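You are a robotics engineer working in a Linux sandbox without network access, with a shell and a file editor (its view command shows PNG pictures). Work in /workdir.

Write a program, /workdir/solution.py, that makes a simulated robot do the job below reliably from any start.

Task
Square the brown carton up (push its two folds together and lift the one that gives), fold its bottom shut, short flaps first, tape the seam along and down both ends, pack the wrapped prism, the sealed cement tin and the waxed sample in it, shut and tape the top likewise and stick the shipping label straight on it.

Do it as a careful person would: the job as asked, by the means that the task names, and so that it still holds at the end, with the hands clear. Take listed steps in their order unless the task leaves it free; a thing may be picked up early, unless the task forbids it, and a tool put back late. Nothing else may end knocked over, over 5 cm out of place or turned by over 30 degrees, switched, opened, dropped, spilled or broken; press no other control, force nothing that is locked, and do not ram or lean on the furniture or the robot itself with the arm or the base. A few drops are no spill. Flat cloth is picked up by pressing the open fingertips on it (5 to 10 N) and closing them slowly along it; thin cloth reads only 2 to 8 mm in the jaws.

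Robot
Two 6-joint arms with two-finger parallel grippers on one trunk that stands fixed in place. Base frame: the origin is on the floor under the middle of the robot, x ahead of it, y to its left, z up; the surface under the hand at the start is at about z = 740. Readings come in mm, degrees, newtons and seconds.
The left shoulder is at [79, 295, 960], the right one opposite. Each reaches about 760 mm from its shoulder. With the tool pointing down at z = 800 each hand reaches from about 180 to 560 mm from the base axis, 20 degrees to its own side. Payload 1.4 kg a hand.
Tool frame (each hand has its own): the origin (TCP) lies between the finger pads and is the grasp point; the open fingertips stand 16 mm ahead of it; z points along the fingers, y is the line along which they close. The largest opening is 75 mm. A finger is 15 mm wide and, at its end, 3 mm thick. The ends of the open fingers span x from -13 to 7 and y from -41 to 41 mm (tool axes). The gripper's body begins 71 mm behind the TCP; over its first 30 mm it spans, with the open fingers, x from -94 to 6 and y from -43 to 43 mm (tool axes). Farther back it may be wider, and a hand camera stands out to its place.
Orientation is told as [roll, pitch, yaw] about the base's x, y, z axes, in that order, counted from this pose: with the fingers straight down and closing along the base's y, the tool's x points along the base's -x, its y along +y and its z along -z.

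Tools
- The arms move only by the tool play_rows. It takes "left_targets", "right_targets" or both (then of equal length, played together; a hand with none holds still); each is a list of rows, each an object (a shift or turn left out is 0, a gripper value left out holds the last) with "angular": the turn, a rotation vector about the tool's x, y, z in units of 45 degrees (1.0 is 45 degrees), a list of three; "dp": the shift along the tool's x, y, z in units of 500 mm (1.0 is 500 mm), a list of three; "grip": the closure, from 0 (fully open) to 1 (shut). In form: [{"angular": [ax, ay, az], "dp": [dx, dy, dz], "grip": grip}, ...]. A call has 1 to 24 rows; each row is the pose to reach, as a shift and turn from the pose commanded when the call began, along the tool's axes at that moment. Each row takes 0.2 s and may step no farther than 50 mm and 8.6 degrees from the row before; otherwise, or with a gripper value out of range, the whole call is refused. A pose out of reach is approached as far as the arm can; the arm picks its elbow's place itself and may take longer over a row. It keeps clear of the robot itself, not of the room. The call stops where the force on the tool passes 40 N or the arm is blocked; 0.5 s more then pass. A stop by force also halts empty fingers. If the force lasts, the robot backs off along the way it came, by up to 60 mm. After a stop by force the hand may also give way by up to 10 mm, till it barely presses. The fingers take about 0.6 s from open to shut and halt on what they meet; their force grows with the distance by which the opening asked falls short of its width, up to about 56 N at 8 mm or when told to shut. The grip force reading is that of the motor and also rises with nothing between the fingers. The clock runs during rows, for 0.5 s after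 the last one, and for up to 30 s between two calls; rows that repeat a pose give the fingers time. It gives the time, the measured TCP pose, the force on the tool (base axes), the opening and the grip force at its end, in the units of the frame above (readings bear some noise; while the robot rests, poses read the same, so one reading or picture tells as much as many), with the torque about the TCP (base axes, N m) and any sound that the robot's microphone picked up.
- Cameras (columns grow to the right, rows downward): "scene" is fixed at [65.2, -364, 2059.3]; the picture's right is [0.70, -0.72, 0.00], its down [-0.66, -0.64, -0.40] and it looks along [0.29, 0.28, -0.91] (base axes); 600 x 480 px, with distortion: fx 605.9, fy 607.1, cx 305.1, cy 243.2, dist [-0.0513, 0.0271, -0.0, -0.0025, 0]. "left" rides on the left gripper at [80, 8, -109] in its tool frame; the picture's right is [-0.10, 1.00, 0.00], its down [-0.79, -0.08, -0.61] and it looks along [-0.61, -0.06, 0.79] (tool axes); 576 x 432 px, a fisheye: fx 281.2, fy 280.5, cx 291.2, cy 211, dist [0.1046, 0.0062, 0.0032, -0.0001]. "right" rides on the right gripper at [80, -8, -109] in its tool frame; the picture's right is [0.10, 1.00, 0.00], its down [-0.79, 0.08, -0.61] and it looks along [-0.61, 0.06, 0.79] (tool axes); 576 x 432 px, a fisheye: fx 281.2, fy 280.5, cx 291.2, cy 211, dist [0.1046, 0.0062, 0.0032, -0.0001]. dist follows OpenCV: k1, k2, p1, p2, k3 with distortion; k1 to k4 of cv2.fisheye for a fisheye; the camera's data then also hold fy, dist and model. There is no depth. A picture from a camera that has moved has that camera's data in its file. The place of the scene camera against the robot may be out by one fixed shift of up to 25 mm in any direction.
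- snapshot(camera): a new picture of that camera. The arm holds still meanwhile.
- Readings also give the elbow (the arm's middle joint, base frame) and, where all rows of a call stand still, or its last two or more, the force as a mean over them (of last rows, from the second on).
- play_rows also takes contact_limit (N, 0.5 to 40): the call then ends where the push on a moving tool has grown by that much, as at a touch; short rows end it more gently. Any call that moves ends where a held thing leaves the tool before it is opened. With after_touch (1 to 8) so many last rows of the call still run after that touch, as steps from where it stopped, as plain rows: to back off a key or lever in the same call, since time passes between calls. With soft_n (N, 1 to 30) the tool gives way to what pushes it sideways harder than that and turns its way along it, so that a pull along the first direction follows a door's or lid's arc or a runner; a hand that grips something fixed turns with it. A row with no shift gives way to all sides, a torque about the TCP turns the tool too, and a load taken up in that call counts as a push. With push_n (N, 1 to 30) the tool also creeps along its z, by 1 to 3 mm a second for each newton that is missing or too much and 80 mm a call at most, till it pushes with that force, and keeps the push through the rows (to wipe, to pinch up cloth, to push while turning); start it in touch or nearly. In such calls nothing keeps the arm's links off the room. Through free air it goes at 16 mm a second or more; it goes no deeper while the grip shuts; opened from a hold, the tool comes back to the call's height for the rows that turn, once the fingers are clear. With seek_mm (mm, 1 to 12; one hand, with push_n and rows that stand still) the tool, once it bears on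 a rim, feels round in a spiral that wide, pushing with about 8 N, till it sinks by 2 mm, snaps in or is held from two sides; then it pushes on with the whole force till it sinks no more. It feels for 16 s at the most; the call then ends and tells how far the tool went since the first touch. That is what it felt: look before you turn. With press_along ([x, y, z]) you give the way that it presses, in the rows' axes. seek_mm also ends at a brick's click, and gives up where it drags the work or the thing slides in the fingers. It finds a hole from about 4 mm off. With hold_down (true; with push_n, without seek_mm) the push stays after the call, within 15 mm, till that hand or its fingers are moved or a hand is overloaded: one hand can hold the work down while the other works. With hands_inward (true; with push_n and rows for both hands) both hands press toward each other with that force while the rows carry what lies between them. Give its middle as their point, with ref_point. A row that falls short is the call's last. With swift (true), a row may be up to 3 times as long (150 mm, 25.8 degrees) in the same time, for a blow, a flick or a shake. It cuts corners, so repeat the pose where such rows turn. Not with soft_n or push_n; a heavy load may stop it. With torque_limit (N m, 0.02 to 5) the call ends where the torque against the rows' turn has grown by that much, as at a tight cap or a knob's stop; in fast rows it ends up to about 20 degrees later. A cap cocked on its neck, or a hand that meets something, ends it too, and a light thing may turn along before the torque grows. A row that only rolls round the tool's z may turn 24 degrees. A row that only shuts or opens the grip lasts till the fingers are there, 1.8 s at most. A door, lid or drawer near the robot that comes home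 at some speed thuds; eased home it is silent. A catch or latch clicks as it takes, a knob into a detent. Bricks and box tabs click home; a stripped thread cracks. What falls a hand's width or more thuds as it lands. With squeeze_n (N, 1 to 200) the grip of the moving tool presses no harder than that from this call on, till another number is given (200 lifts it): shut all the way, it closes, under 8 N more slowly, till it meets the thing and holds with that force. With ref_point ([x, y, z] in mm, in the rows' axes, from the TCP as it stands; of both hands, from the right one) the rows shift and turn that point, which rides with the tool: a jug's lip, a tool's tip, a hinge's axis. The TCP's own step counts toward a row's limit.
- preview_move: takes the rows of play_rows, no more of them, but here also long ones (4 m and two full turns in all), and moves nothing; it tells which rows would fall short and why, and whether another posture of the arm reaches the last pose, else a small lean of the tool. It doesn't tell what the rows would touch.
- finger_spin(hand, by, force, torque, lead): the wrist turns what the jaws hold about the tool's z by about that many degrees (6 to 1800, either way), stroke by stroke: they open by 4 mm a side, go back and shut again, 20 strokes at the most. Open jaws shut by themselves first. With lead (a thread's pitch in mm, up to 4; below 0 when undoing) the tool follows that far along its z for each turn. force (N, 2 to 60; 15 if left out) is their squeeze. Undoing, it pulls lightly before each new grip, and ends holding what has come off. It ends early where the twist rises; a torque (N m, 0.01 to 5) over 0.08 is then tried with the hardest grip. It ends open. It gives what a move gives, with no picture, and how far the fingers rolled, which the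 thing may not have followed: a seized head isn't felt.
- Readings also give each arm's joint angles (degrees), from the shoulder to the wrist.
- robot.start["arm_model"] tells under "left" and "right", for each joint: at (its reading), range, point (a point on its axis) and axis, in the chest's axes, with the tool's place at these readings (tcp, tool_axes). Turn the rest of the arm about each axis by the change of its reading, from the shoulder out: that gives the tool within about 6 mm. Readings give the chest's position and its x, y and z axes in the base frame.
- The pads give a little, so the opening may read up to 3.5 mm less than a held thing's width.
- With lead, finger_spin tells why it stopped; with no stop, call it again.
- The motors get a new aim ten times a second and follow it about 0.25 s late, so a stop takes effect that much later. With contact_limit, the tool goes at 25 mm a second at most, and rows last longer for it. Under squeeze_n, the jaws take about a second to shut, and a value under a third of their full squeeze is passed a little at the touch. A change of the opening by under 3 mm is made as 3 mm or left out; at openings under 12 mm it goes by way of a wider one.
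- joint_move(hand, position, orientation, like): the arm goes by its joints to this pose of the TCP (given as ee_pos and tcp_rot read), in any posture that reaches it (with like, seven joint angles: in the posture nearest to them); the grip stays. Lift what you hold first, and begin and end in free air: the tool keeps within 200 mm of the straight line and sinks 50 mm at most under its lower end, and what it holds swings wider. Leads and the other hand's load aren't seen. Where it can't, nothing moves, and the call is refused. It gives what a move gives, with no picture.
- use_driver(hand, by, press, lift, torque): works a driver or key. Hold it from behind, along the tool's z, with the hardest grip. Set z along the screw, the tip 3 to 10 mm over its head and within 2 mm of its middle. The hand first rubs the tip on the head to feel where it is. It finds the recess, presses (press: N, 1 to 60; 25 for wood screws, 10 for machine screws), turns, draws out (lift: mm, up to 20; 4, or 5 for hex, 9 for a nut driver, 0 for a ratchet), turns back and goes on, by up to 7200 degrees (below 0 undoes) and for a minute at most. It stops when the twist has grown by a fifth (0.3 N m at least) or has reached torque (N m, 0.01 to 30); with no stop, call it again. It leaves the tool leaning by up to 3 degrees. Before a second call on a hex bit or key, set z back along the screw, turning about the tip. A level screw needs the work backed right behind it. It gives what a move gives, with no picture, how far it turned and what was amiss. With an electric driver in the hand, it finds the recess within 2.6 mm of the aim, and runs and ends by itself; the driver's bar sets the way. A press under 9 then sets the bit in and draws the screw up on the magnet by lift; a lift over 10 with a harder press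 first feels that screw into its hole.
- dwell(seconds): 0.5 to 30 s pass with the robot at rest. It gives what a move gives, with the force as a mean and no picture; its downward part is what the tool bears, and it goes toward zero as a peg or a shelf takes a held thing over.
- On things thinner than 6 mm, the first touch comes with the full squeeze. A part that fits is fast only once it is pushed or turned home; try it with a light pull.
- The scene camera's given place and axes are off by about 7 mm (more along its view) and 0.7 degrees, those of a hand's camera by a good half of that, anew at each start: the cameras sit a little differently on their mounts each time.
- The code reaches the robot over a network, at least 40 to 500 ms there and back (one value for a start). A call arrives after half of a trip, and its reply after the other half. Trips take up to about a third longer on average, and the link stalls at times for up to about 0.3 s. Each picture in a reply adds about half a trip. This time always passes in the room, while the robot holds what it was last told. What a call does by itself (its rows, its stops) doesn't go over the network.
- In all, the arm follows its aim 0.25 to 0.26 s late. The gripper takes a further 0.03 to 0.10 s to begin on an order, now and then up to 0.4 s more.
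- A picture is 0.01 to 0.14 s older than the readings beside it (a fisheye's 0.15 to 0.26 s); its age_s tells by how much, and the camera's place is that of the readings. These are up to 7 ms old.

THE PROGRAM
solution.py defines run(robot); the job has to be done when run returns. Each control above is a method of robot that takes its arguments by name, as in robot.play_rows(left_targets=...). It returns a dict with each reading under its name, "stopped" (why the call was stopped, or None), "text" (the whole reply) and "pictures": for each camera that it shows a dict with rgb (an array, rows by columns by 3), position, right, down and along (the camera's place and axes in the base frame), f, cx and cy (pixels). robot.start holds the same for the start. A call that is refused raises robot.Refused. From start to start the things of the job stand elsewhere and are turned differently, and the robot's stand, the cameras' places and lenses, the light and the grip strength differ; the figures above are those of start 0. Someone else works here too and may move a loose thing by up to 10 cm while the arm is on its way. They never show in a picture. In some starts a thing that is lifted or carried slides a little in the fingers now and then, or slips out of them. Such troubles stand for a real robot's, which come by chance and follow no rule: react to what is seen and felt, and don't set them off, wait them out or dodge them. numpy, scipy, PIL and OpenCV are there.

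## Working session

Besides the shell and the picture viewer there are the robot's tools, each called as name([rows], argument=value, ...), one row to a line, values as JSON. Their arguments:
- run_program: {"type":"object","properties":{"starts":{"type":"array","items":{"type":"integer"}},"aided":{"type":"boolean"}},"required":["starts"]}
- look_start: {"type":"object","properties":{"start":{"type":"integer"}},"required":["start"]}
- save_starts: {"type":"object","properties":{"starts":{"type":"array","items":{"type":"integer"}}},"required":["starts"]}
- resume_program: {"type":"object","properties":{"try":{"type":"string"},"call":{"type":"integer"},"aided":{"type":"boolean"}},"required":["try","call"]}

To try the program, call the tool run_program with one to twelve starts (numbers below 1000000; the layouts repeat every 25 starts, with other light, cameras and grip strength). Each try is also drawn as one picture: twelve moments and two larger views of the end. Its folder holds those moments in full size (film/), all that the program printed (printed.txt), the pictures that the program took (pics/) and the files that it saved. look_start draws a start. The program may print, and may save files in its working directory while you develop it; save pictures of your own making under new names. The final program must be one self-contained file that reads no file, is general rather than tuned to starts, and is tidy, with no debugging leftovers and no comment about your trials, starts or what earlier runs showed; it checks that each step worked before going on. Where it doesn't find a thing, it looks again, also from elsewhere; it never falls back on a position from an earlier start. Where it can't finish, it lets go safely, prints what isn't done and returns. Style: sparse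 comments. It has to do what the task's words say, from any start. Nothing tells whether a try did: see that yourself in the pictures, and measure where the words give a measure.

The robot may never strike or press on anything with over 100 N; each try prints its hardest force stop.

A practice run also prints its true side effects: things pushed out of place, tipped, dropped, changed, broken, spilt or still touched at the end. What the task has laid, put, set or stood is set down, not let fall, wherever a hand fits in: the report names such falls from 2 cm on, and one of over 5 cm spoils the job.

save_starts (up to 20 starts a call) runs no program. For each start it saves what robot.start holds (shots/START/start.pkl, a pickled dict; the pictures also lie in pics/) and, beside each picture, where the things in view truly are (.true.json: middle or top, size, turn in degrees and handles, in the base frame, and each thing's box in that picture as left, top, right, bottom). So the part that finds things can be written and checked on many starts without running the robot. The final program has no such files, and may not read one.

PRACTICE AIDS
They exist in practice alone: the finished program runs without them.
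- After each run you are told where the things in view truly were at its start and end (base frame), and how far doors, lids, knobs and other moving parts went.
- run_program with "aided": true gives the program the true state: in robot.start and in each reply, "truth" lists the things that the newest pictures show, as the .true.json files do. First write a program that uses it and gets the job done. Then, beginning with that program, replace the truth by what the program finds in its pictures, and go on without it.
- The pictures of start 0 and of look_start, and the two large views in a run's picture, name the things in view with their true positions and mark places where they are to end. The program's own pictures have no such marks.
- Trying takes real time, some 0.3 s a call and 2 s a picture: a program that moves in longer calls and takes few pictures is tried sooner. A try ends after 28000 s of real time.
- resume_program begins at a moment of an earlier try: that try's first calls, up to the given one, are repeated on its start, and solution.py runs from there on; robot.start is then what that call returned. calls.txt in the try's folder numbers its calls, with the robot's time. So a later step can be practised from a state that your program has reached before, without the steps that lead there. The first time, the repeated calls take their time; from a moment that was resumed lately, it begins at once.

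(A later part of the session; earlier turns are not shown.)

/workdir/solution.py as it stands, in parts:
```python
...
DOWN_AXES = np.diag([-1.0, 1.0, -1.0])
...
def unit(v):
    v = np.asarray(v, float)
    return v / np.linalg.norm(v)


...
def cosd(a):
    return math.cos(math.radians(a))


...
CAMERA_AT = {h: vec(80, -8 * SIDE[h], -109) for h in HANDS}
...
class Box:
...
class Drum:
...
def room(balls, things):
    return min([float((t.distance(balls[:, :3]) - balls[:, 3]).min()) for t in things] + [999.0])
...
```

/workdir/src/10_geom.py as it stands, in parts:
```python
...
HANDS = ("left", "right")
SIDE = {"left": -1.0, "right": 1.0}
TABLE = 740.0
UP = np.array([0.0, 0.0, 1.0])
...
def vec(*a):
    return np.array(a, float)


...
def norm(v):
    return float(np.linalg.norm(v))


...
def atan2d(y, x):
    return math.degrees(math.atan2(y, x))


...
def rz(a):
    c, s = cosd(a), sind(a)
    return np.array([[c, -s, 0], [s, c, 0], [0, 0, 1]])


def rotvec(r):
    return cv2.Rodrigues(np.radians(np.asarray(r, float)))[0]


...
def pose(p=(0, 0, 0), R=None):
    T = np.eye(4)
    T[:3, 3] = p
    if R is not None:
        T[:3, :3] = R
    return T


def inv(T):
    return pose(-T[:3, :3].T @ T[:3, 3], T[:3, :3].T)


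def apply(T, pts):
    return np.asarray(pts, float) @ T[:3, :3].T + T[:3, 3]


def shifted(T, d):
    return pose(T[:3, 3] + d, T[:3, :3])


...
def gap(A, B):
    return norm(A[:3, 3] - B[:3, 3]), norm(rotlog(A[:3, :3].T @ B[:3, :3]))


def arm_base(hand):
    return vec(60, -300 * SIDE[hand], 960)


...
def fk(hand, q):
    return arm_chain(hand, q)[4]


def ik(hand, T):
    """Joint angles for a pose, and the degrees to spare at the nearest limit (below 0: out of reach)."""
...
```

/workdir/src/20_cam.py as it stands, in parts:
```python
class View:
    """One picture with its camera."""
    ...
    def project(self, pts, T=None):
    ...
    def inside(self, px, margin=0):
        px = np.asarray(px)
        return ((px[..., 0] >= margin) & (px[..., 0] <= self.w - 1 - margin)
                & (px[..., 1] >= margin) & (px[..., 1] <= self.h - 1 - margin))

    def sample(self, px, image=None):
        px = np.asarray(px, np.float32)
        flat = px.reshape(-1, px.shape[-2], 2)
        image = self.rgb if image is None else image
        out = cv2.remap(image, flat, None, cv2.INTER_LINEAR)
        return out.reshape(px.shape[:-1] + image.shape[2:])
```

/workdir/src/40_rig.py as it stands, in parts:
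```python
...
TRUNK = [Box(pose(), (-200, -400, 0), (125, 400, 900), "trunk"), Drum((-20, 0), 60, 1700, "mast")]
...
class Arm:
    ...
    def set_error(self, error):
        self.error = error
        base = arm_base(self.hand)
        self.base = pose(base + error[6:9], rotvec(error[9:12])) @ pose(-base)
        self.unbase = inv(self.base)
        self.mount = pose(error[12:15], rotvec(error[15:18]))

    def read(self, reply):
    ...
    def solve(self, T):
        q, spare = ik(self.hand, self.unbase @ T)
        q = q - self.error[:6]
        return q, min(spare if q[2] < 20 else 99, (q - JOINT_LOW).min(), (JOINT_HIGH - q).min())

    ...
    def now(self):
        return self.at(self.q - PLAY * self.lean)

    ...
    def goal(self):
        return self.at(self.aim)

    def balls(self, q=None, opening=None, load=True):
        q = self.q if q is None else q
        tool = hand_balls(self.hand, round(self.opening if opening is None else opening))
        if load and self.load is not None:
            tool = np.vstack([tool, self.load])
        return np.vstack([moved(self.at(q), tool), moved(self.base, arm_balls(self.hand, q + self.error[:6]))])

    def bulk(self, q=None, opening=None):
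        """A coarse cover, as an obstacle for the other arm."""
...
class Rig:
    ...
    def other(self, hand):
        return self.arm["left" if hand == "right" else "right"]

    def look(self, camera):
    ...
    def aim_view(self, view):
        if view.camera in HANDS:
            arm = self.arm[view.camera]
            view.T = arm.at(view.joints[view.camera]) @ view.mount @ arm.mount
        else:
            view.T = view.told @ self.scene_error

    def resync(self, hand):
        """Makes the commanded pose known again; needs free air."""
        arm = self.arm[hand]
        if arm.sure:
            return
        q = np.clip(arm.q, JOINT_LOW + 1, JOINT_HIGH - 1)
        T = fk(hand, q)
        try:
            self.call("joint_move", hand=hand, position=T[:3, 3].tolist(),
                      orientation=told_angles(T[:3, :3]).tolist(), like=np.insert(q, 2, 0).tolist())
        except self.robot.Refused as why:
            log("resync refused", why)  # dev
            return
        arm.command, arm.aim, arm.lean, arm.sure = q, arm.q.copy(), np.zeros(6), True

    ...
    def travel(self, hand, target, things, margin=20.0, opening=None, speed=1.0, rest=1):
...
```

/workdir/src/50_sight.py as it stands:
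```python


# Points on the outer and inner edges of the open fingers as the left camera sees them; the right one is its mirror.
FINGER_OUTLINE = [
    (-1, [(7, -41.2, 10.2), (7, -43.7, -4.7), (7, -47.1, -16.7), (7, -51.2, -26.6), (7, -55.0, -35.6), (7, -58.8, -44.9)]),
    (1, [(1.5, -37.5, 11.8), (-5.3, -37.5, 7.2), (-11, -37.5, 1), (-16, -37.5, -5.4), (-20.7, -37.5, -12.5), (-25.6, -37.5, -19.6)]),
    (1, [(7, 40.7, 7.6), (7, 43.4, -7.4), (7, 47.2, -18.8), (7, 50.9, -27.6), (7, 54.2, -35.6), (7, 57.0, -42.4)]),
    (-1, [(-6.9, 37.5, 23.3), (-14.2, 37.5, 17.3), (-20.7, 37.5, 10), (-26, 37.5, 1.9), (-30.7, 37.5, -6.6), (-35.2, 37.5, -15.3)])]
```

```bash
cd /workdir; cat >> src/50_sight.py <<'EOF'
LENGTH, WIDTH, HEIGHT, FLAP, CARD = 220.0, 150.0, 101.0, 76.0, 3.5
ARM_DOUBT = vec(1.2, 1.2, 1.2, 4, 4, 4, 12, 12, 12, 0.6, 0.6, 0.6, 3, 3, 5, 0.4, 0.4, 0.4)
SCENE_DOUBT = vec(14, 14, 20, 0.7, 0.7, 0.7)


def warmth(view):
    """Log of red over blue: card lies near 0.85, the table near -0.3, grey things near 0."""
    if not hasattr(view, "warm"):
        rgb = view.rgb.astype(np.float32) + 8
        view.warm = cv2.GaussianBlur(np.log(rgb[..., 0] / rgb[..., 2]), (0, 0), 0.7)
    return view.warm


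def across(view, points, along, outward):
    """Pixels of edge points, and the picture's unit normals there, pointing outward."""
    px = view.project(points)
    t = view.project(points + along) - px
    n = np.column_stack([-t[:, 1], t[:, 0]]) / (np.linalg.norm(t, axis=1)[:, None] + 1e-9)
    return px, n * np.where(((view.project(points + outward) - px) * n).sum(1) < 0, -1, 1)[:, None]


def card_edges(view, px, normals, reach):
    """Searches along the normals for where card gives way to something colder."""
    steps = np.arange(-reach - 3, reach + 3.01, 0.5)
    lines = px[:, None] + normals[:, None] * steps[None, :, None]
    warm, light, seen = view.sample(lines, warmth(view)), view.sample(lines).max(-1), view.inside(lines, 2)
    a, b = np.s_[:, :-12], np.s_[:, 12:]
    fits = seen[a] & seen[b] & (warm[a] > 0.4) & (warm[b] < 0.1) & (warm[a] - warm[b] > 0.5) & (light[b] > 70)
    slope = (warm[:, 5:-7] - warm[:, 7:-5]) * fits
    return slope.max(1) > 0.06, px + normals * steps[slope.argmax(1) + 6][:, None]


def flat_outline(eye):
    """Points and outward normals of the flat carton's outline as seen from `eye`, in its own frame."""
    left, right, end, wall = -LENGTH / 2, LENGTH / 2 + WIDTH, HEIGHT / 2 + FLAP, HEIGHT / 2
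    edges = [((left, -wall + 6), (left, wall - 6), (-1, 0), 7, 0), ((right, -wall + 6), (right, wall - 6), (1, 0), 13, 5)]
    for s in (-1, 1):
        edges += [((left + 10, s * end), (30, s * end), (0, s), 3.5, 0), ((50, s * end), (100, s * end), (0, s), 13, 0),
                  ((120, s * end), (right - 10, s * end), (0, s), 13, 8),
                  ((left + 3, s * (wall + 8)), (left + 3, s * (end - 8)), (-1, 0), 6, 0),
                  ((right - 3, s * (wall + 8)), (right - 3, s * (end - 8)), (1, 0), 13, 6)]
    points, normals = [], []
    for a, b, n, top, foot in edges:
        a, b, n = vec(*a, 0), vec(*b, 0), vec(*n, 0)
        for t in np.linspace(0, 1, int(norm(b - a) / 9)):
            p = a + (b - a) * t
            points.append(p + UP * (foot if (eye - p) @ n > 0 else top))
            normals.append(n)
    return np.array(points), np.array(normals)


def finger_edges(view, hand, mount, reach):
    """Model points, found pixels and normals on the outlines of the open fingers."""
    light = np.log(cv2.GaussianBlur(view.rgb.max(2).astype(np.float32), (0, 0), 0.8) + 40)
    steps = np.arange(-reach - 1, reach + 1.01, 0.25)
    found = []
    for side, points in FINGER_OUTLINE:
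        points = np.array(points) * vec(1, -SIDE[hand], 1)
        px = view.project(points, mount)
        t = np.gradient(px, axis=0)
        n = np.column_stack([-t[:, 1], t[:, 0]]) / np.linalg.norm(t, axis=1)[:, None]
        n *= np.sign(n[:, :1]) * side * -SIDE[hand]
        line = view.sample(px[:, None] + n[:, None] * steps[None, :, None], light)
        rise = line[:, 8:] - line[:, :-8]
        good = rise.max(1) > 0.12
        found.append((points[good], (px + n * steps[rise.argmax(1) + 4][:, None])[good], n[good]))
    return [np.vstack(part) for part in zip(*found)]


def on_table(x, y, yaw):
    return pose((x, y, TABLE), rz(yaw))


def adjust(rig, views, flat, flat_doubt=(30, 30, 5)):
    """Fits the errors of both arms and of the scene camera, and the flat carton's place, to pictures of it."""
    doubt = np.r_[ARM_DOUBT, ARM_DOUBT, SCENE_DOUBT, flat_doubt]

    def settle(x):
        x = x * doubt
        rig.arm["left"].set_error(x[:18])
        rig.arm["right"].set_error(x[18:36])
        rig.scene_error = pose(x[36:39], rotvec(x[39:42]))
        for view in views:
            rig.aim_view(view)
        return flat @ pose((x[42], x[43], 0), rz(x[44]))

    def misfit(x):
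        place = settle(x)
        parts = [((v.project(apply(place, p)) - px) * n).sum(1) for v, p, px, n in outlines]
        parts += [((v.project(p, v.mount @ rig.arm[v.camera].mount) - px) * n).sum(1) for v, p, px, n in fingers]
        return np.concatenate(parts)

    x = np.zeros(len(doubt))
    for reach in (60, 40, 25, 14, 8, 4, 3):
        place, outlines, fingers = settle(x), [], []
        for view in views:
            points, outward = flat_outline(apply(inv(place), view.T[:3, 3]))
            outward = outward @ place[:3, :3].T
            px, normals = across(view, apply(place, points), np.cross(outward, UP), outward)
            good, px = card_edges(view, px, normals, reach if view.fisheye else min(reach, 8))
            outlines.append((view, points[good], px[good], normals[good]))
            if view.fisheye:
                mount = view.mount @ rig.arm[view.camera].mount
                fingers.append((view, *finger_edges(view, view.camera, mount, min(reach, 14))))
        x = robust_fit(misfit, x, max(0.8, reach / 4), 1 / max(3, reach / 2))
    left_over = float(np.median(np.abs(misfit(x))))
    return settle(x), left_over


def robust_fit(misfit, x, scale, weight, rounds=2):
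    """Gauss-Newton steps on Cauchy-weighted misfits, with a unit prior on x."""
    for _ in range(rounds):
        r = misfit(x)
        J = np.column_stack([(misfit(x + d * 1e-3) - r) / 1e-3 for d in np.eye(len(x))])
        step = np.zeros(len(x))
        for _ in range(6):
            w = weight ** 2 / (1 + ((r + J @ step) / scale) ** 2)
            step = -np.linalg.solve(J.T @ (J * w[:, None]) + np.eye(len(x)), J.T @ (w * r) + x)
        x = x + step
    return x
EOF
cat > dev.py <<'EOF'
import pickle,json,glob,os,sys,time
def log(*a): print(*a)
def dev_reply(*a): pass
dev_view=dev_reach=dev_moved=dev_reply
for _f in sorted(glob.glob('/workdir/src/[1-8]*.py')): exec(compile(open(_f).read(),_f,'exec'))
from PIL import Image
np.set_printoptions(precision=1,suppress=True,linewidth=200)
def load_view(png):
    d=json.load(open(png[:-4]+'.json')); d['rgb']=np.array(Image.open(png).convert('RGB')); return View(d)
def start_truth(s):
    T={}
    for c in ['scene','left','right']:
        for t in json.load(open(f'/workdir/shots/{s}/pics/000_{c}.true.json'))['things']: T[t['name']]=t
    return T
def tile(ims,cols,out):
    h=max(i.shape[0] for i in ims); w=max(i.shape[1] for i in ims)
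    M=np.zeros((h*((len(ims)+cols-1)//cols),w*cols,3),np.uint8)
    for k,i in enumerate(ims): M[(k//cols)*h:(k//cols)*h+i.shape[0],(k%cols)*w:(k%cols)*w+i.shape[1]]=i
    Image.fromarray(M).save(out)
class FakeRobot:
    Refused=RuntimeError
    def __init__(s,n): s.start=pickle.load(open(f'/workdir/shots/{n}/start.pkl','rb'))
EOF
cat > exp/t_cal.py <<'EOF'
exec(open('/workdir/dev.py').read())
for run,s in (('007_start20',20),('008_start19',19),('008_start3',3)):
    D=pickle.load(open(f'runs/{run}/data.pkl','rb')); O=pickle.load(open(f'runs/{run}/pnp.pkl','rb')); tr=D['truth']
    a,b=np.array(tr['brown carton']['centre']),np.array(tr['brown carton back wall']['pivot'])
    C=pose([a[0],a[1],740],rz(atan2d(b[1]-a[1],b[0]-a[0])))
    V=[]
    for d in D['data']:
        v=View(d['pic']); v.camera=d['h']; v.joints={d['h']:ik(d['h'],d['T'])[0]-PLAY*np.clip((d['cmd']-d['q0'])/1.5,-1,1)}; v.mount=inv(d['T'])@v.told; V.append(v)
    sc=View(D['scene']); sc.camera='scene'
    rig=Rig(FakeRobot(s)); adjust(rig,V+[sc],C,(.3,.3,.05)); ref=[rig.arm[v.camera].at(v.joints[v.camera]) for v in V]
    for h in HANDS: print(h,rig.arm[h].error)
    for k in range(3):
        sub=[V[i] for i in list(range(k,22,4))+list(range(22+k,44,4))]
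        t=time.time(); F,res=adjust(rig,sub+[sc],C@pose([8,-9,0],rz(1)))
        G=C@inv(F)
        e=np.array([gap(G@rig.arm[v.camera].at(v.joints[v.camera]),r) for v,r in zip(V,ref)])
        print(run,k,round(time.time()-t,1),'res',round(res,2),'gauge',np.round(gap(F,C),1),'err',e[:22].mean(0),e[:22].max(0),e[22:].mean(0),e[22:].max(0))
EOF
python3 exp/t_cal.py
```

```text
left [-0.4  0.2  0.4  5.  -1.8 -2.4 21.2  3.2 -5.7 -0.1  0.1  0.1  3.1  0.6 -4.3 -0.7  0.1 -0. ]
right [-0.3  0.5 -0.  -0.6 -0.9 -0.5 -3.4  1.3  0.3 -0.5 -0.5 -0.1 -3.5  2.  -6.6 -0.5 -0.5 -0. ]
007_start20 0 1.3 res 0.5 gauge [7.1 0.6] err [1.9 0.4] [2.3 0.4] [1.7 0.3] [2.5 0.4]
007_start20 1 1.3 res 0.48 gauge [8.2 0.5] err [1.2 0.4] [2.1 0.6] [2.  0.2] [3.2 0.3]
007_start20 2 1.2 res 0.47 gauge [6.6 0.5] err [1.8 0.7] [2.7 0.8] [2.4 0.1] [3.3 0.2]
left [-0.1  0.5 -0.1  0.5  0.2  1.3  0.9 -0.5 -3.  -0.1 -0.3  0.  -2.   2.8  2.2 -0.3  0.2 -0.1]
right [-0.2  0.7 -0.2  0.2 -1.5 -3.6  1.1  0.5  0.6 -0.6 -0.4 -0.  -0.4 -0.4  7.4 -0.2 -0.   0.3]
008_start19 0 1.3 res 0.48 gauge [0.4 0.1] err [0.6 0.2] [1.1 0.2] [0.9 0.3] [1.1 0.3]
008_start19 1 1.3 res 0.47 gauge [1.3 0. ] err [1.2 0.3] [1.5 0.3] [1.8 0.4] [2.2 0.5]
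008_start19 2 1.1 res 0.47 gauge [0.2 0.1] err [1.4 0.3] [1.8 0.4] [1.1 0.3] [1.7 0.4]
left [ 0.1  1.3 -0.7  2.1  0.4  1.   6.6  0.8 -1.3  0.3 -0.7 -0.   0.9 -1.2  0.4 -0.5  0.2 -0.4]
right [ -0.1   0.9  -0.3  -2.1  -0.4   2.9 -10.1  -0.    1.   -0.6  -0.7  -0.   -1.5   2.3  -9.6  -0.3  -0.3   0.2]
008_start3 0 1.4 res 0.48 gauge [4.7 0.5] err [1.9 0.4] [3.  0.5] [3.5 0.3] [4.8 0.3]
008_start3 1 1.3 res 0.48 gauge [2.9 0.6] err [0.8 0.3] [1.8 0.4] [3.3 0.3] [4.8 0.4]
008_start3 2 1.1 res 0.49 gauge [5.1 0.3] err [2.6 0.4] [5.  0.7] [3.5 0.4] [4.6 0.7]
```

```bash
cd /workdir; cat > exp/ba3.py <<'EOF'
exec(open('/workdir/dev.py').read())
np.set_printoptions(precision=2)
for run,s in (('007_start20',20),('008_start19',19),('008_start3',3)):
  D=pickle.load(open(f'runs/{run}/data.pkl','rb')); O=pickle.load(open(f'runs/{run}/pnp.pkl','rb')); tr=D['truth']
  a,b=np.array(tr['brown carton']['centre']),np.array(tr['brown carton back wall']['pivot'])
  C=pose([a[0],a[1],740],rz(atan2d(b[1]-a[1],b[0]-a[0])))
  for h in HANDS:
    obs=[]
    for d,o in zip(D['data'],O):
        if d['h']!=h: continue
        v=View(d['pic']); v.T=o['cam']
        P,N=flat_outline(apply(inv(C),v.T[:3,3])); P=apply(C,P); N=N@C[:3,:3].T
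        px,n=across(v,P,np.cross(N,UP),N); g,m=card_edges(v,px,n,4)
        obs.append((v,P[g],m[g],n[g],ik(h,d['T'])[0]-PLAY*np.clip((d['cmd']-d['q0'])/1.5,-1,1),o['mount']))
    Q=np.array([o[4] for o in obs]); pit=Q[:,1:4].sum(1)-90
    print(run,h,'pitch',pit.min().round(),pit.max().round(),'q',Q.min(0).round(),Q.max(0).round())
    def model(X,ob):
        g=lambda k:X.get(k,np.zeros(6)); q=ob[4]
        T=fk(h,q+g('off'))
        T=pose(T[:3,3],fk(h,q+g('off')+g('rot'))[:3,:3])
        T=shifted(T,g('shift')[:3]+rz(SIDE[h]*q[0])@g('rshift')[:3])
        B=pose(arm_base(h))@pose((0,0,0),rotvec(g('tilt')[3:]))@pose(-arm_base(h))
        return B@T@ob[5]@pose(g('tool')[:3],rotvec(g('tool')[3:]))
    PR=dict(off=4,tool=vec(4,4,4,1,1,1),rot=4,shift=20,rshift=20,tilt=1)
    for use in (['off','tool'],['off','tool','rot'],['off','tool','shift'],['off','tool','rshift'],['off','tool','rshift','shift','rot']):
        un=lambda x:{k:x[6*i:6*i+6]*PR[k] for i,k in enumerate(use)}
        f=lambda x:np.concatenate([((ob[0].project(ob[1],model(un(x),ob))-ob[2])*ob[3]).sum(1) for ob in obs]+[x*3])
        r=least_squares(f,np.zeros(6*len(use)),loss='soft_l1',f_scale=1)
        print('  ',r.fun.std().round(2),*[f"{k}{x[:3] if 'shift' in k else x}" for k,x in un(r.x.round(2)).items() if k!='tool'])
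EOF
python3 exp/ba3.py
```

```text
007_start20 left pitch 38.0 87.0 q [ 16. -12.  43.  -4.  50. -83.] [ 57.  54. 137.  77. 106.  58.]
   3.37 off[-1.64  1.04  0.16  3.44 -1.04 -3.36]
   3.27 off[-1.32  0.8   0.16  1.56  1.92 -0.68] rot[-0.32  1.2   1.2   1.2  -4.08 -2.44]
   2.37 off[-0.24  0.28 -0.8   6.4  -1.64 -2.16] shift[ 23.    2.4 -10. ]
   2.72 off[-0.68  0.8  -0.4   6.04 -2.   -2.24] rshift[17.2 17.   1.8]
   1.87 off[ 0.16 -0.   -3.12  8.44 -1.56 -2.04] rshift[-15.2   6.  -14.8] shift[ 29.8  -6.2 -14.8] rot[-0.52  0.    0.    0.   -0.4  -0.24]
007_start20 right pitch 44.0 91.0 q [ -18.  -12.   59.   25.   50. -103.] [ 53.  40. 128.  72. 133.  74.]
   0.94 off[-0.36  0.2   0.24 -0.6  -0.84 -0.64]
   0.89 off[-0.4   0.28 -0.    0.04 -1.36 -1.24] rot[ 0.04 -0.24 -0.24 -0.24  0.8   0.6 ]
   0.93 off[-0.28  0.28  0.36 -0.8  -0.84 -0.6 ] shift[-0.  -1.   1.4]
   0.92 off[-0.4   0.4  -0.04 -0.72 -0.8  -0.6 ] rshift[-2.6  0.4 -0.2]
   0.87 off[-0.2   0.36 -0.16 -0.2  -1.16 -1.  ] rshift[-3.6  0.  -0.8] shift[ 2.2 -0.6 -0.8] rot[-0.04 -0.16 -0.16 -0.16  0.48  0.48]
008_start19 left pitch 41.0 87.0 q [ 10.  -7.  53.   9.  50. -83.] [ 45.  49. 122.  76. 104. 102.]
   0.79 off[-0.16  0.48 -0.    0.16  0.16  1.4 ]
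   0.78 off[-0.2   0.48  0.04 -0.04  0.04  0.96] rot[0.04 0.08 0.08 0.08 0.16 0.44]
   0.75 off[-0.16  0.24 -0.12  0.56  0.16  1.36] shift[ 1.4 -1.2 -2.6]
   0.77 off[-0.24  0.28 -0.2   0.48  0.24  1.28] rshift[ 0.4 -1.2 -3. ]
   0.68 off[-0.24  0.16 -0.44  0.52  0.32  0.72] rshift[-7.  -3.  -3.8] shift[ 6.  -1.6 -3.8] rot[ 0.08  0.04  0.04  0.04 -0.2   0.64]
008_start19 right pitch 46.0 86.0 q [ -19.  -16.   68.    2.   48. -103.] [ 50.  33. 133.  67. 113. 104.]
   0.88 off[-0.44  0.68 -0.64  0.44 -1.32 -3.48]
   0.85 off[-0.52  0.84 -0.88  0.6  -1.96 -3.08] rot[ 0.16 -0.   -0.   -0.    0.84 -0.48]
   0.8 off[-0.2   0.8  -0.4   0.36 -1.4  -3.28] shift[ 3.4 -1.   1.2]
   0.86 off[-0.44  1.2  -0.64  0.24 -1.28 -3.6 ] rshift[0.4 0.6 4. ]
   0.72 off[-0.16  0.84 -0.8   0.36 -2.   -2.48] rshift[-4.2  1.8 -0.8] shift[ 6.2 -2.4 -0.8] rot[ 0.12  0.04  0.04  0.04  0.88 -0.84]
008_start3 left pitch 30.0 82.0 q [  10.   -6.   48.  -20.   52. -102.] [ 52.  57. 138.  61. 103.  98.]
   1.25 off[-0.72  1.48 -1.32  2.16  0.32  0.56]
   1.18 off[-0.56  1.4  -0.92  0.92  0.32 -0.56] rot[-0.36  0.48  0.48  0.48  0.08  0.92]
   0.92 off[ 0.32  1.2  -0.8   2.36  0.64  1.16] shift[10.8  2.   0.2]
   1.16 off[-0.44  1.32 -0.88  2.36  0.6   0.68] rshift[6.  0.4 2.8]
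   0.85 off[ 0.16  1.24 -0.92  2.72  0.2   0.4 ] rshift[-4.2 -4.2 -0.6] shift[15.6  3.6 -0.6] rot[ 0.4  -0.24 -0.24 -0.24  0.68  1.  ]
008_start3 right pitch 52.0 104.0 q [-14. -17.  45.  23.  50. -87.] [ 51.  41. 130.  79. 122.  96.]
   1.24 off[ 0.04  0.88 -0.28 -1.4  -0.32  3.12]
   0.98 off[ 0.44  1.04 -0.48 -0.   -0.2   0.16] rot[-0.76 -0.72 -0.72 -0.72  0.24  2.6 ]
   0.91 off[-0.2   1.16 -0.44 -2.08 -0.24  2.8 ] shift[-7.  -0.8  3.6]
   0.89 off[-0.12  1.12 -0.76 -2.08 -0.12  2.88] rshift[-9.4  2.4 -2. ]
   0.77 off[ 0.04  1.08 -0.68 -1.44 -1.    0.68] rshift[-4.8  0.4 -0. ] shift[-2.8 -2.  -0. ] rot[-0.   -0.28 -0.28 -0.28  1.04  2.32]
```

```bash
cd /workdir; cat > exp/ba4.py <<'EOF'
src=open('exp/ba3.py').read()
src=src[:src.index("    for use in (")].replace("(('007_start20',20),('008_start19',19),('008_start3',3))","(('007_start20',20),)").replace("in HANDS","in ['left']")
exec(src)
use=['off','tool','shift']
un=lambda x:{k:x[6*i:6*i+6]*PR[k] for i,k in enumerate(use)}
res=lambda X,ob:((ob[0].project(ob[1],model(X,ob))-ob[2])*ob[3]).sum(1)
r=least_squares(lambda x:np.concatenate([res(un(x),ob) for ob in obs]+[x*3]),np.zeros(18),loss='cauchy',f_scale=1); X=un(r.x); print(X)
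np.set_printoptions(precision=1)
for ob,d in zip(obs,D['data']):
    out=[]
    for j in range(6):
        rr=least_squares(lambda y:res({**X,'off':X['off']+np.eye(6)[j]*y},ob),[0]); out.append((rr.fun.std(),j+1,rr.x[0]))
    rr=least_squares(lambda y:res({**X,'shift':X['shift']+np.r_[y,0,0,0]},ob),[0,0,0])
    print(ob[4].round(),np.sign(d['cmd']-d['q0']).astype(int),round(res(X,ob).std(),1),np.array(min(out)),rr.fun.std().round(1),rr.x)
EOF
python3 exp/ba4.py
```

```text
007_start20 left pitch 38.0 87.0 q [ 16. -12.  43.  -4.  50. -83.] [ 57.  54. 137.  77. 106.  58.]
{'off': array([-0.43,  0.17,  0.11,  5.37, -1.8 , -2.2 ]), 'tool': array([ 4.13,  0.38, -5.63, -0.88,  0.03, -0.01]), 'shift': array([21.96,  2.42, -7.97,  0.  ,  0.  ,  0.  ])}
[ 29.  49.  43.  59.  56. -22.] [ 1  1 -1 -1 -1  1] 10.9 [1.9 1.  1.9] 0.6 [-19.3  -2.1   1.2]
[21. 48. 57. 42. 54. 22.] [-1 -1  1 -1 -1  1] 4.0 [2.8 6.  2.5] 0.9 [-8.9 -2.5 -2. ]
[21. 47. 60. 45. 53. 20.] [-1 -1  1  1 -1 -1] 5.2 [3.3 4.  1.2] 1.3 [-9.2 -3.2 -1.7]
[ 16.  -2. 134.  -4.  67.   3.] [-1 -1  1 -1  1 -1] 0.9 [0.7 6.  0.5] 0.7 [-0.5 -1.5  0.1]
[ 37.  -0. 113.  36.  97.   5.] [ 1  1 -1  1  1  1] 0.6 [0.6 3.  0. ] 0.6 [ 0.  -0.2 -0.6]
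[ 41.   0. 111.  36. 100.   5.] [ 1  1 -1 -1  1 -1] 1.0 [ 0.6  5.  -0.2] 0.6 [-1.1 -0.9 -0.9]
[23. 18. 89. 58. 50. 30.] [-1  1 -1  1 -1  1] 0.6 [0.5 4.  0.1] 0.4 [-0.7 -0.5 -0.9]
[ 53.  -1. 122.  40. 106. -11.] [ 1 -1  1 -1  1 -1] 0.6 [0.6 6.  0.2] 0.6 [ 0.6  0.  -0.2]
[ 57.  -2. 121.  39. 105. -16.] [ 1 -1 -1 -1 -1 -1] 0.9 [0.6 3.  0.1] 0.6 [-0.5  0.4 -1.2]
[ 29. -12. 137.   4.  65.  14.] [-1 -1  1 -1 -1  1] 0.8 [0.7 6.  0.3] 0.8 [ 0.8 -1.3 -1.3]
[ 39. -11. 137.   3.  67.   2.] [ 1  1 -1  1  1 -1] 0.9 [ 0.8  4.  -0.1] 0.8 [ 0.7 -0.8  0.1]
[ 39.  -6. 136.   1.  67.   1.] [-1  1 -1 -1 -1 -1] 1.1 [ 0.9  5.  -0.2] 0.8 [ 0.4 -2.2 -0.9]
[48. 35. 62. 77. 89. 36.] [ 1  1 -1  1  1  1] 1.2 [ 0.7  2.  -0.2] 0.5 [1.8 0.  1.3]
[54. 53. 48. 61. 90. -0.] [ 1  1 -1 -1  1 -1] 0.7 [0.7 5.  0. ] 0.7 [-0.4  1.5  0.4]
[54. 54. 47. 60. 91.  1.] [-1  1  1  1  1  1] 0.9 [0.8 5.  0.1] 0.8 [-0.5  2.2  0.7]
[ 49.  17. 107.  18. 101.  19.] [-1 -1  1 -1  1  1] 0.8 [0.8 6.  0.2] 0.8 [ 0.8 -0.5 -1.2]
[ 46.  17. 100.  40.  85. -83.] [-1  1 -1  1 -1 -1] 0.4 [ 0.4  6.  -0.2] 0.4 [-0.6  0.5  0.9]
[ 46.  18. 100.  41.  85. -78.] [ 1  1  1  1 -1  1] 0.9 [0.5 5.  0.2] 0.5 [0.4 2.  1.4]
[ 26.   9. 101.  52.  85.  58.] [-1 -1  1  1  1  1] 0.5 [0.5 4.  0. ] 0.5 [-0.5  0.2  0.3]
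[ 17.  10. 107.  48.  64.  31.] [-1  1  1 -1 -1 -1] 0.6 [0.5 1.  0.1] 0.5 [-0.5 -0.6 -0.4]
[ 17.  10. 107.  49.  64.  26.] [ 1 -1 -1  1  1 -1] 0.6 [0.5 5.  0.1] 0.5 [ 0.5  0.6 -0.6]
[17. 30. 87. 60. 51. 17.] [ 1  1 -1  1 -1 -1] 1.2 [ 0.5  4.  -0.3] 0.5 [1.8 0.4 1. ]
```

```bash
cd /workdir; cat >> exp/ba4.py <<'EOF'
print()
for ob,d in zip(obs,D['data']):
    rr=least_squares(lambda y:res({**X,'shift':X['shift']+np.r_[y,0,0,0]},ob),[0,0,0])
    Tt=shifted(fk(h,ob[4]+X['off']),X['shift'][:3]+rr.x)
    print(d['T'][:3,3].round(),'pitch',round(ob[4][1:4].sum()-90),'true-read',Tt[:3,3]-d['T'][:3,3],'fk-read',fk(h,d['q2'])[:3,3]-d['T'][:3,3],d['pic'].get('age_s'))
EOF
python3 exp/ba4.py | tail -22; head -20 runs/007_start20/calls.txt | cut -c1-150
```

```text
[490. -32. 970.] pitch 61 true-read [-13.7  12.1 -12.5] fk-read [ 0.3 -0.   0.3] 0.185
[526.  -1. 943.] pitch 57 true-read [ -5.4   7.  -16.7] fk-read [0.1 0.1 0.3] 0.187
[504.   9. 926.] pitch 63 true-read [ -5.2   7.  -13.6] fk-read [-0.2 -0.3  0.4] 0.178
[412. 128. 932.] pitch 38 true-read [  3.1   4.3 -22.4] fk-read [ 0.3 -0.2 -0. ] 0.187
[352. 102. 955.] pitch 59 true-read [  3.9  15.4 -17. ] fk-read [-0.1 -0.1  0.3] 0.188
[352.  80. 969.] pitch 57 true-read [  3.9  15.9 -18.9] fk-read [0.3 0.  0.3] 0.179
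[ 351.   46. 1005.] pitch 75 true-read [ 3.5  8.6 -7.7] fk-read [-0.4 -0.3  0.2] 0.206
[280.  98. 918.] pitch 70 true-read [  8.2  20.  -13.2] fk-read [-0.4  0.3  0. ] 0.186
[269.  77. 928.] pitch 68 true-read [  9.   21.5 -15.4] fk-read [ 0.1  0.3 -0.4] 0.177
[320.  62. 952.] pitch 40 true-read [  5.9   9.  -22.7] fk-read [0.1 0.1 0.1] 0.18
[291.  26. 947.] pitch 39 true-read [  8.4  13.1 -21.2] fk-read [0.3 0.1 0.4] 0.194
[301.  22. 929.] pitch 41 true-read [  6.7  11.3 -21.9] fk-read [-0.3  0.  -0.3] 0.185
[315. -26. 967.] pitch 83 true-read [ 7.9 20.  -5.2] fk-read [0.4 0.3 0.1] 0.201
[ 362. -121.  892.] pitch 71 true-read [  8.9  23.9 -11.4] fk-read [-0.3 -0.3  0.3] 0.193
[ 370. -118.  886.] pitch 71 true-read [  6.8  22.6 -11.1] fk-read [ 0.  -0.3 -0.1] 0.183
[369. -23. 905.] pitch 53 true-read [  6.6  17.1 -21.3] fk-read [ 0.2  0.4 -0.1] 0.185
[382.  12. 925.] pitch 68 true-read [  4.8  15.5 -16. ] fk-read [-0.2  0.   0.2] 0.2
[370.  12. 920.] pitch 69 true-read [  7.5  19.1 -14.4] fk-read [-0.2 -0.5 -0.3] 0.18
[362.  95. 962.] pitch 72 true-read [ -1.1  10.5 -11.7] fk-read [ 0.2 -0.   0.1] 0.177
[345. 116. 942.] pitch 76 true-read [ 0.2  6.6 -7.6] fk-read [-0.  -0.  -0.3] 0.201
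[343. 117. 941.] pitch 76 true-read [ 2.1  9.  -8.3] fk-read [0.3 0.3 0.4] 0.182
[374.  82. 935.] pitch 87 true-read [ 6.4  8.5 -1.8] fk-read [ 0.  -0.1 -0.2] 0.183
1 1.6 s joint_move
2 2.7 s joint_move
3 2.9 s snapshot
4 7.2 s play_rows
5 8.8 s dwell
6 8.9 s snapshot
7 11.0 s play_rows
8 12.6 s dwell
9 12.7 s snapshot
10 13.8 s play_rows
11 15.4 s dwell
12 15.5 s snapshot
13 17.7 s play_rows
14 19.3 s dwell
15 19.4 s snapshot
16 21.1 s play_rows
17 22.7 s dwell
18 22.8 s snapshot
19 23.9 s play_rows
20 25.5 s dwell
```

```bash
cd /workdir; cat >> exp/ba4.py <<'EOF'
ims=[]
for ob in (obs[0],obs[1]):
    im=ob[0].rgb.copy()
    for p in ob[0].project(ob[1],model(X,ob)): cv2.circle(im,(int(p[0]+.5),int(p[1]+.5)),1,(0,255,0),-1)
    for p in ob[2]: cv2.circle(im,(int(p[0]+.5),int(p[1]+.5)),1,(255,0,0),-1)
    ims.append(im)
tile(ims,2,'v/a.png')
EOF
python3 exp/ba4.py >/dev/null
```

```text
(no output)
```

View /workdir/v/a.png

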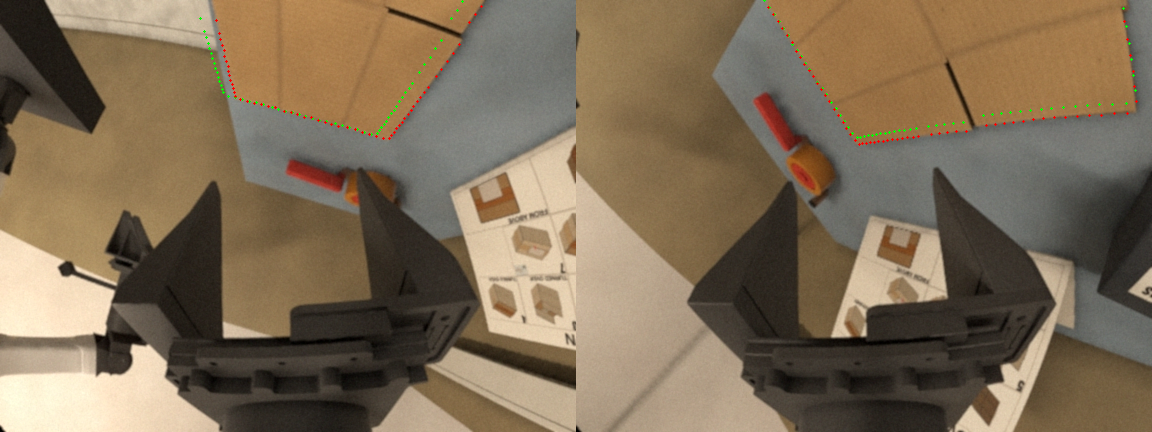

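```bash
cd /workdir; cat > exp/lib.py <<'EOF'


import pickle, json, time, traceback
LOG=open('log.txt','w')
np.set_printoptions(precision=1,suppress=True,linewidth=220)
DEV={'n':0,'truth':{},'now':{},'clock':0,'views':[],'quiet':False}
def log(*a):
    print(*a,file=LOG); LOG.flush()
def dev_reply(rig,name,reply):
    DEV['n']+=1; DEV['clock']=reply.get('clock',DEV['clock']); DEV['last']=reply
    if name in('snapshot','start'):
        DEV['now']={t['name']:t for t in reply.get('truth',[]) or []}; DEV['truth'].update(DEV['now'])
def angles():
    N=DEV['now']
    return ' '.join(f"{''.join(w[0] for w in k[13:].replace('back','Kack').split()).replace('bf','b').replace('tf','t')}={t['now']:.0f}" for k,t in sorted(N.items(),key=lambda kt:kt[0].split()[-2:][::-1]) if 'now' in t)+' '+' '.join(str(v) for k,v in N.get('brown carton',{}).items() if k in('centre','yaw','tilt'))
def dev_view(rig,view):
    view.n=DEV['n']; view.truth=DEV['now']; DEV['views'].append(view)
    if not DEV['quiet']: log(DEV['n'],'snap',view.camera,angles())
def dev_reach(arm,path):
    sp=[(arm.solve(p)[1],k) for k,p in enumerate(path) if np.ndim(p)==2]
    if sp and min(sp)[0]<0: log('!! spare',arm.hand,round(min(sp)[0],1),arm.solve(path[min(sp)[1]])[0])
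def dev_moved(rig,hands,r):
    extra=[l for l in r['text'].split('\n') if l and not l.startswith(('stops so','left_','right_','clock','chest','left joints','right joints'))]
    if DEV['quiet'] and not extra: return
    def one(h):
        a=rig.arm[h]
        return f"{h[0]} {a.now[:3,3].round()} e{a.now[:3,3]-a.goal[:3,3]}/{gap(a.now,a.goal)[1]:.1f} F{a.force.round()} o{a.opening:.1f} g{r[h+'_finger_force']:.0f}"
    log(DEV['n'],f"t{r['clock']:.0f}",' | '.join(' '.join(one(h).replace('. ',' ').replace('.]',']').split()) for h in hands),extra or '')
def truth_flat():
    tr=DEV['truth']; a,b=np.array(tr['brown carton']['centre']),np.array(tr['brown carton back wall']['pivot'])
    return pose([a[0],a[1],740],rz(atan2d(b[1]-a[1],b[0]-a[0])))
def truth_things(skip=()):
    out=[]
    for n,t in DEV['truth'].items():
        if any(s in n for s in skip): continue
        if n in('sealed cement tin','waxed sample'): out.append(Drum(t['centre'],t['size'][0]/2,780,n))
        elif n in('wrapped prism','label feeder','red tape gun','carton leaflet','shipping label'):
            s=t['size']; out.append(Box(on_table(*t['centre'][:2],t['yaw']),[-s[0]/2,-s[1]/2,0],[s[0]/2,s[1]/2,t['foot_top_z'][1]-740],n))
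    return out
def check(rig,h,T,op,things):
    a=rig.arm[h]; q,sp=a.solve(T); B=a.balls(q,op)
    return round(sp),{t.name[:9]:round(room(B,[t])) for t in things if room(B,[t])<25}
def save_views():
    for v in DEV['views']: v.__dict__.pop('warm',None)
    pickle.dump([v.__dict__ for v in DEV['views']],open('views.pkl','wb'))
def state(rig):
    return {h:dict(error=a.error.round(3).tolist(),command=a.command.round(3).tolist(),aim=a.aim.round(3).tolist(),lean=a.lean.round(2).tolist(),sure=a.sure) for h,a in rig.arm.items()}|{'scene':rig.scene_error.round(5).tolist(),'truth':DEV['truth'],'n':DEV['n']}
def mark(rig,name,**extra):
    json.dump(state(rig)|{k:np.asarray(v).tolist() for k,v in extra.items()},open(f'mark_{name}.json','w')); log('MARK',name,DEV['n'])
def restore(rig,S):
    for h,a in rig.arm.items():
        a.set_error(np.array(S[h]['error'])); a.command,a.aim,a.lean=[np.array(S[h][k]) for k in('command','aim','lean')]; a.sure=S[h]['sure']
    rig.scene_error=np.array(S['scene']); DEV['truth']={**S['truth'],**DEV['truth']}; DEV['n']=S['n']
def run(robot):
    rig=Rig(robot); dev_reply(rig,'start',robot.start); DEV['n']=0
    if 'SAVED' in globals(): restore(rig,SAVED)
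    try: main(rig)
    except Exception: log(traceback.format_exc()[-900:])
    save_views()
EOF
python3 - <<'EOF'
import re
s=open('/workdir/src/40_rig.py').read()
s=s.replace('''            log("resync refused", why)  # dev
''','''            log("resync refused", why); DEV["n"] += 1  # dev
''')
open('/workdir/src/40_rig.py','w').write(s)
EOF
cat > mk.sh <<'EOF'
#!/bin/bash
# mk.sh experiment.py [mark.json] -> solution.py (dev build)
cd /workdir
cat src/[1-8]*.py exp/lib.py > solution.py
[ -n "$2" ] && python3 -c "import json,sys;print('SAVED='+repr(json.load(open('$2'))))" >> solution.py
cat $1 >> solution.py; python3 -m py_compile solution.py
EOF
cat >> dev.py <<'EOF'
def load_views(run):
    out=[]
    for d in pickle.load(open(f'/workdir/runs/{run}/views.pkl','rb')):
        v=View.__new__(View); v.__dict__.update(d); out.append(v)
    return out
EOF
cat > exp/e4.py <<'EOF'
def main(rig):
    TH=truth_things()
    for h in HANDS: rig.resync(h)
    for h in HANDS: rig.travel(h,pose([300,-430*SIDE[h],1000],DOWN_AXES),TH)
    rig.look('scene'); TH=truth_things(); C=truth_flat(); mid=apply(C,[75,0,10]); h='left'; rng=np.random.default_rng(1)
    TH.append(Box(pose(),(0,-900,0),(900,900,800)))
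    first=vec(29,49,43,59,56,-22); Q=[first,vec(37,0,113,36,97,5),first]
    while len(Q)<22:
        q=rng.uniform([-20,-20,30,-70,30,-105],[60,85,140,80,150,105]); T=fk(h,q); cam=apply(T,CAMERA_AT[h]); d=T[:3,:3].T@unit(mid-cam)
        if d@unit([-0.25,0,0.95])<cosd(25) or not 180<norm(mid-cam)<400 or ik(h,T)[1]<4 or cam[2]<880: continue
        if T[0,3]<420 and len(Q)%3: continue
        if room(rig.arm[h].balls(q),TH+TRUNK+[rig.other(h).bulk()])<35: continue
        Q.append(q)
    for q in Q+[first]:
        rig.travel(h,q,TH,rest=3); rig.look(h)
    rig.travel(h,pose([300,430,1000],DOWN_AXES),TH); rig.look('scene')
EOF
./mk.sh exp/e4.py
```

```text
(no output)
```

run_program(starts=[20], aided=true)

```text
start 20: the program ran to its end; ended at 111 s after 58 calls; force stops 0; side effects: none; picture: runs/009_start20/film.png
truly, at the start (base frame, mm): brown carton middle [463.0, -23.0, 742.0], turned -74.0 degrees; wrapped prism middle [385.0, 274.0, 760.0], turned -79.0 degrees; brown carton inside top [420.0, -35.0, 818.0], turned -74.0 degrees; sealed cement tin middle [476.0, 202.0, 760.0], turned -155.0 degrees; waxed sample middle [526.0, 292.0, 760.0], turned -165.0 degrees; shipping label middle [624.0, 200.0, 815.0], turned -95.0 degrees; brown carton left bottom flap middle [371.0, -13.0, 748.0], turned to 0.0 degrees (shut 90.0, open 0.0); brown carton front bottom flap middle [377.0, -48.0, 742.0], turned to 0.0 degrees (shut 90.0, open 0.0); brown carton left wall middle [453.0, 11.0, 748.0], turned to 2.0 degrees (shut 90.0, open 0.0); brown carton back bottom flap middle [419.0, -191.0, 751.0], turned to 0.0 degrees (shut 90.0, open 0.0); brown carton back wall middle [505.0, -167.0, 751.0], turned to 178.0 degrees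 (shut 90.0, open 0.0); brown carton left top flap middle [534.0, 35.0, 748.0], turned to 0.0 degrees (shut 90.0, open 0.0); brown carton front top flap middle [548.0, 2.0, 742.0], turned to 0.0 degrees (shut 90.0, open 0.0); label feeder middle [650.0, 198.0, 777.0], turned -95.0 degrees; brown carton back top flap middle [590.0, -142.0, 751.0], turned to 0.0 degrees (shut 90.0, open 0.0)
truly, at the end (base frame, mm): wrapped prism middle [385.0, 274.0, 760.0], turned -79.0 degrees; brown carton inside top [420.0, -35.0, 818.0], turned -74.0 degrees; sealed cement tin middle [476.0, 202.0, 760.0], turned -155.0 degrees; waxed sample middle [526.0, 292.0, 760.0], turned -165.0 degrees; shipping label middle [624.0, 200.0, 815.0], turned -95.0 degrees; brown carton back bottom flap middle [419.0, -191.0, 751.0], turned to 0.0 degrees (shut 90.0, open 0.0); brown carton back wall middle [505.0, -167.0, 751.0], turned to 178.0 degrees (shut 90.0, open 0.0)
truly, parts that move: brown carton left bottom flap turns from 90 (shut) to 0 (open) degrees: 0 at the start, 0 to 0 on the way, 0 at the end; brown carton front bottom flap turns from 90 (shut) to 0 (open) degrees: 0 at the start, 0 to 0 on the way, 0 at the end; brown carton left wall turns from 90 (shut) to 0 (open) degrees: 2 at the start, 2 to 2 on the way, 2 at the end; brown carton back bottom flap turns from 90 (shut) to 0 (open) degrees: 0 at the start, 0 to 0 on the way, 0 at the end; brown carton back wall turns from 90 (shut) to 0 (open) degrees: 178 at the start, 178 to 178 on the way, 178 at the end; brown carton left top flap turns from 90 (shut) to 0 (open) degrees: 0 at the start, 0 to 0 on the way, 0 at the end; brown carton front top flap turns from 90 (shut) to 0 (open) degrees: 0 at the start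, 0 to 0 on the way, 0 at the end; brown carton back top flap turns from 90 (shut) to 0 (open) degrees: 0 at the start, 0 to 0 on the way, 0 at the end
```

```bash
cd /workdir; grep -v snap runs/009_start20/log.txt | head -24; cat > exp/ba5.py <<'EOF'
exec(open('/workdir/dev.py').read())
V=load_views(sys.argv[1]); tr={}
for v in V: tr.update(v.truth)
a,b=np.array(tr['brown carton']['centre']),np.array(tr['brown carton back wall']['pivot'])
C=pose([a[0],a[1],740],rz(atan2d(b[1]-a[1],b[0]-a[0])))
rig=Rig(FakeRobot(20)); print(adjust(rig,V,C,(.3,.3,.05))[1],rig.arm['left'].error)
for v in V[1:-1]:
    T0=v.T.copy(); x=np.zeros(3)
    for R in (25,10,4):
        P,N=flat_outline(apply(inv(C),v.T[:3,3])); P=apply(C,P); N=N@C[:3,:3].T
        px,n=across(v,P,np.cross(N,UP),N); g,m=card_edges(v,px,n,R)
        r=least_squares(lambda x:((v.project(P[g],shifted(T0,x))-m[g])*n[g]).sum(1),x,loss='soft_l1'); x=r.x; v.T=shifted(T0,x)
    q=v.joints['left']; print(q.round(),fk('left',q)[:3,3].round(),round(q[1:4].sum()-90),g.sum(),r.fun.std().round(1),x)
EOF
python3 exp/ba5.py 009_start20
```

```text
3 t4 l [298 431 996] e[-1.7 1.1 -4 ]/0.3 F[-1 0 -1] o74.9 g0 
4 t6 r [ 298 -430 999] e[-1.7 -0.4 -0.7]/0.6 F[-0 0 -1] o74.9 g0 
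6 t11 l [489 -33 973] e[-3.2 -2.6 1.7]/0.3 F[-4 2 -1] o74.9 g0 
8 t14 l [354 100 954] e[ 0.5 0.1 -1.6]/0.5 F[ 2 -1 1] o74.9 g0 
10 t17 l [491 -30 973] e[-1.2 0.1 2 ]/0.6 F[-5 2 -2] o74.9 g0 
12 t21 l [425 75 913] e[-0.9 0.1 -6.4]/0.8 F[ 2 -1 -0] o74.9 g0 
14 t25 l [ 441 -42 1007] e[1.3 0.6 0 ]/0.2 F[-3 2 -1] o74.9 g0 
16 t28 l [455 166 879] e[-3.1 0.1 -2.4]/0.7 F[0 0 1] o74.9 g0 
18 t31 l [ 440 -137 987] e[-6.1 -0.2 2.5]/0.7 F[-4 3 -2] o74.9 g0 
20 t34 l [514 71 901] e[-2.1 3.2 -9.8]/1.4 F[ 3 -0 -1] o74.9 g0 
22 t38 l [489 56 894] e[-0.9 1 -6.2]/0.9 F[ 0 1 -2] o74.9 g0 
23 t41 l [474 69 955] e[-0.6 1 -7.7]/0.9 F[ 0 0 -1] o74.9 g0 
25 t44 l [488 18 932] e[1.2 1.6 0.2]/1.6 F[-4 2 -1] o74.9 g0 
26 t47 l [521 5 970] e[-0.6 -0.2 2.9]/0.3 F[-4 1 -0] o74.9 g0 
28 t51 l [513 -10 916] e[ -1.1 1.9 -10.1]/1.3 F[ 4 -2 0] o74.9 g0 
30 t55 l [492 -28 932] e[0.1 1.4 2.3]/0.3 F[-4 2 -1] o74.9 g0 
32 t58 l [508 -2 902] e[-0.4 2 1.7]/0.4 F[ 0 -0 1] o74.9 g0 
34 t61 l [433 90 942] e[ 0.6 2.5 -2.5]/0.8 F[ 3 -0 0] o74.9 g0 
36 t64 l [454 -30 906] e[-1.4 -0.1 -0.6]/0.4 F[-2 3 -1] o74.9 g0 
38 t68 l [381 43 948] e[-1.5 1.4 -4.2]/0.5 F[ 2 -1 0] o74.9 g0 
40 t71 l [476 -8 873] e[-0.7 0.2 2.9]/0.4 F[-4 3 -1] o74.9 g0 
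42 t75 l [492 67 946] e[-1.7 0.2 -6.1]/1.0 F[ 3 -1 0] o74.9 g0 
44 t80 l [413 39 945] e[-0.2 1.6 -3.9]/0.8 F[ 2 -2 0] o74.9 g0 
46 t84 l [389 -10 902] e[ 0.5 -0.3 0.8]/1.0 F[-3 2 -0] o74.9 g0 
0.49637665720812085 [-0.1  0.6 -0.6  5.8 -1.9 -2.1 21.6  5.5 -6.4  0.  -0.1  0.   2.8  0.4 -4.3 -0.7  0.3 -0. ]
[ 30.  48.  44.  59.  57. -22.] [489. -33. 973.] 61 58 0.6 [-15.4  -3.4   0.5]
[ 37.   1. 113.  36.  97.   5.] [354. 100. 954.] 59 100 0.7 [0.  0.2 0.2]
[ 29.  48.  45.  58.  56. -22.] [491. -30. 973.] 60 58 0.4 [-11.7  -1.2   0.4]
[ 27.   8. 123.   6.  91.  53.] [425.  75. 913.] 47 60 0.9 [-3.3 -1.   1.3]
[34. 26. 76. 36. 67.  3.] [ 441.  -42. 1007.] 48 59 0.4 [1.4 3.2 0.3]
[  4.  29. 100.  32.  56.  20.] [455. 166. 879.] 71 75 0.5 [-0.3  0.3  1. ]
[43. 42. 55. 48. 86. 81.] [ 440. -137.  987.] 55 69 0.5 [-0.2 -0.7  0.1]
[ 11.  34. 107. -10.  50.  69.] [514.  71. 901.] 41 52 0.8 [ 1.5 -0.4 -0.7]
[ 37.  24.  86.  41. 101. -58.] [474.  69. 955.] 62 77 0.6 [-0.1 -0.6 -0.4]
[17. 63. 31. 69. 41. 57.] [521.   5. 970.] 73 89 0.6 [-21.8  -6.5  -2.4]
[27. 43. 67. 34. 66.  9.] [513. -10. 916.] 55 68 0.4 [-0.5  1.  -0.8]
[ 34.  45.  55.  56.  67. -66.] [492. -28. 932.] 66 47 0.4 [-5.9 -1.3  0.4]
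[ 22.  51.  59.  46.  37. -44.] [508.  -2. 902.] 66 43 0.3 [ 16.8 -66.9 -22.1]
[ 27.  10. 108.  22.  82.  -8.] [433.  90. 942.] 51 91 0.5 [-0.5  0.5 -0.1]
[ 46.  35.  81.  35. 122.  59.] [454. -30. 906.] 61 56 1.1 [-0.   0.5  2.4]
[ 21.  17. 106.  28.  49.  32.] [381.  43. 948.] 61 95 0.4 [ 0.9 -0.3 -0.8]
[ 37.  61.  37.  72. 103.  46.] [476.  -8. 873.] 79 57 0.7 [-14.7  -4.9   1.5]
[20. 28. 85. 32. 63. -2.] [492.  67. 946.] 55 73 0.3 [-0.4  1.  -0.8]
[  45.   12.  109.   30.   99. -100.] [413.  39. 945.] 61 72 0.6 [-0.4 -1.2 -0.1]
[ 40.  49.  59.  59.  81. 100.] [422. -93. 895.] 77 73 0.6 [-0.   0.9  1.2]
[ 21.  26.  87.  54.  48. -99.] [444.  72. 932.] 78 42 0.5 [-2.2 -1.   0.4]
[ 44.   6. 134. -24.  93.  69.] [369. -45. 951.] 26 64 1.0 [-0.1  1.2 -1.6]
[ 29.  49.  42.  59.  56. -22.] [491. -31. 974.] 61 58 0.4 [-13.2  -0.9  -0.7]
```

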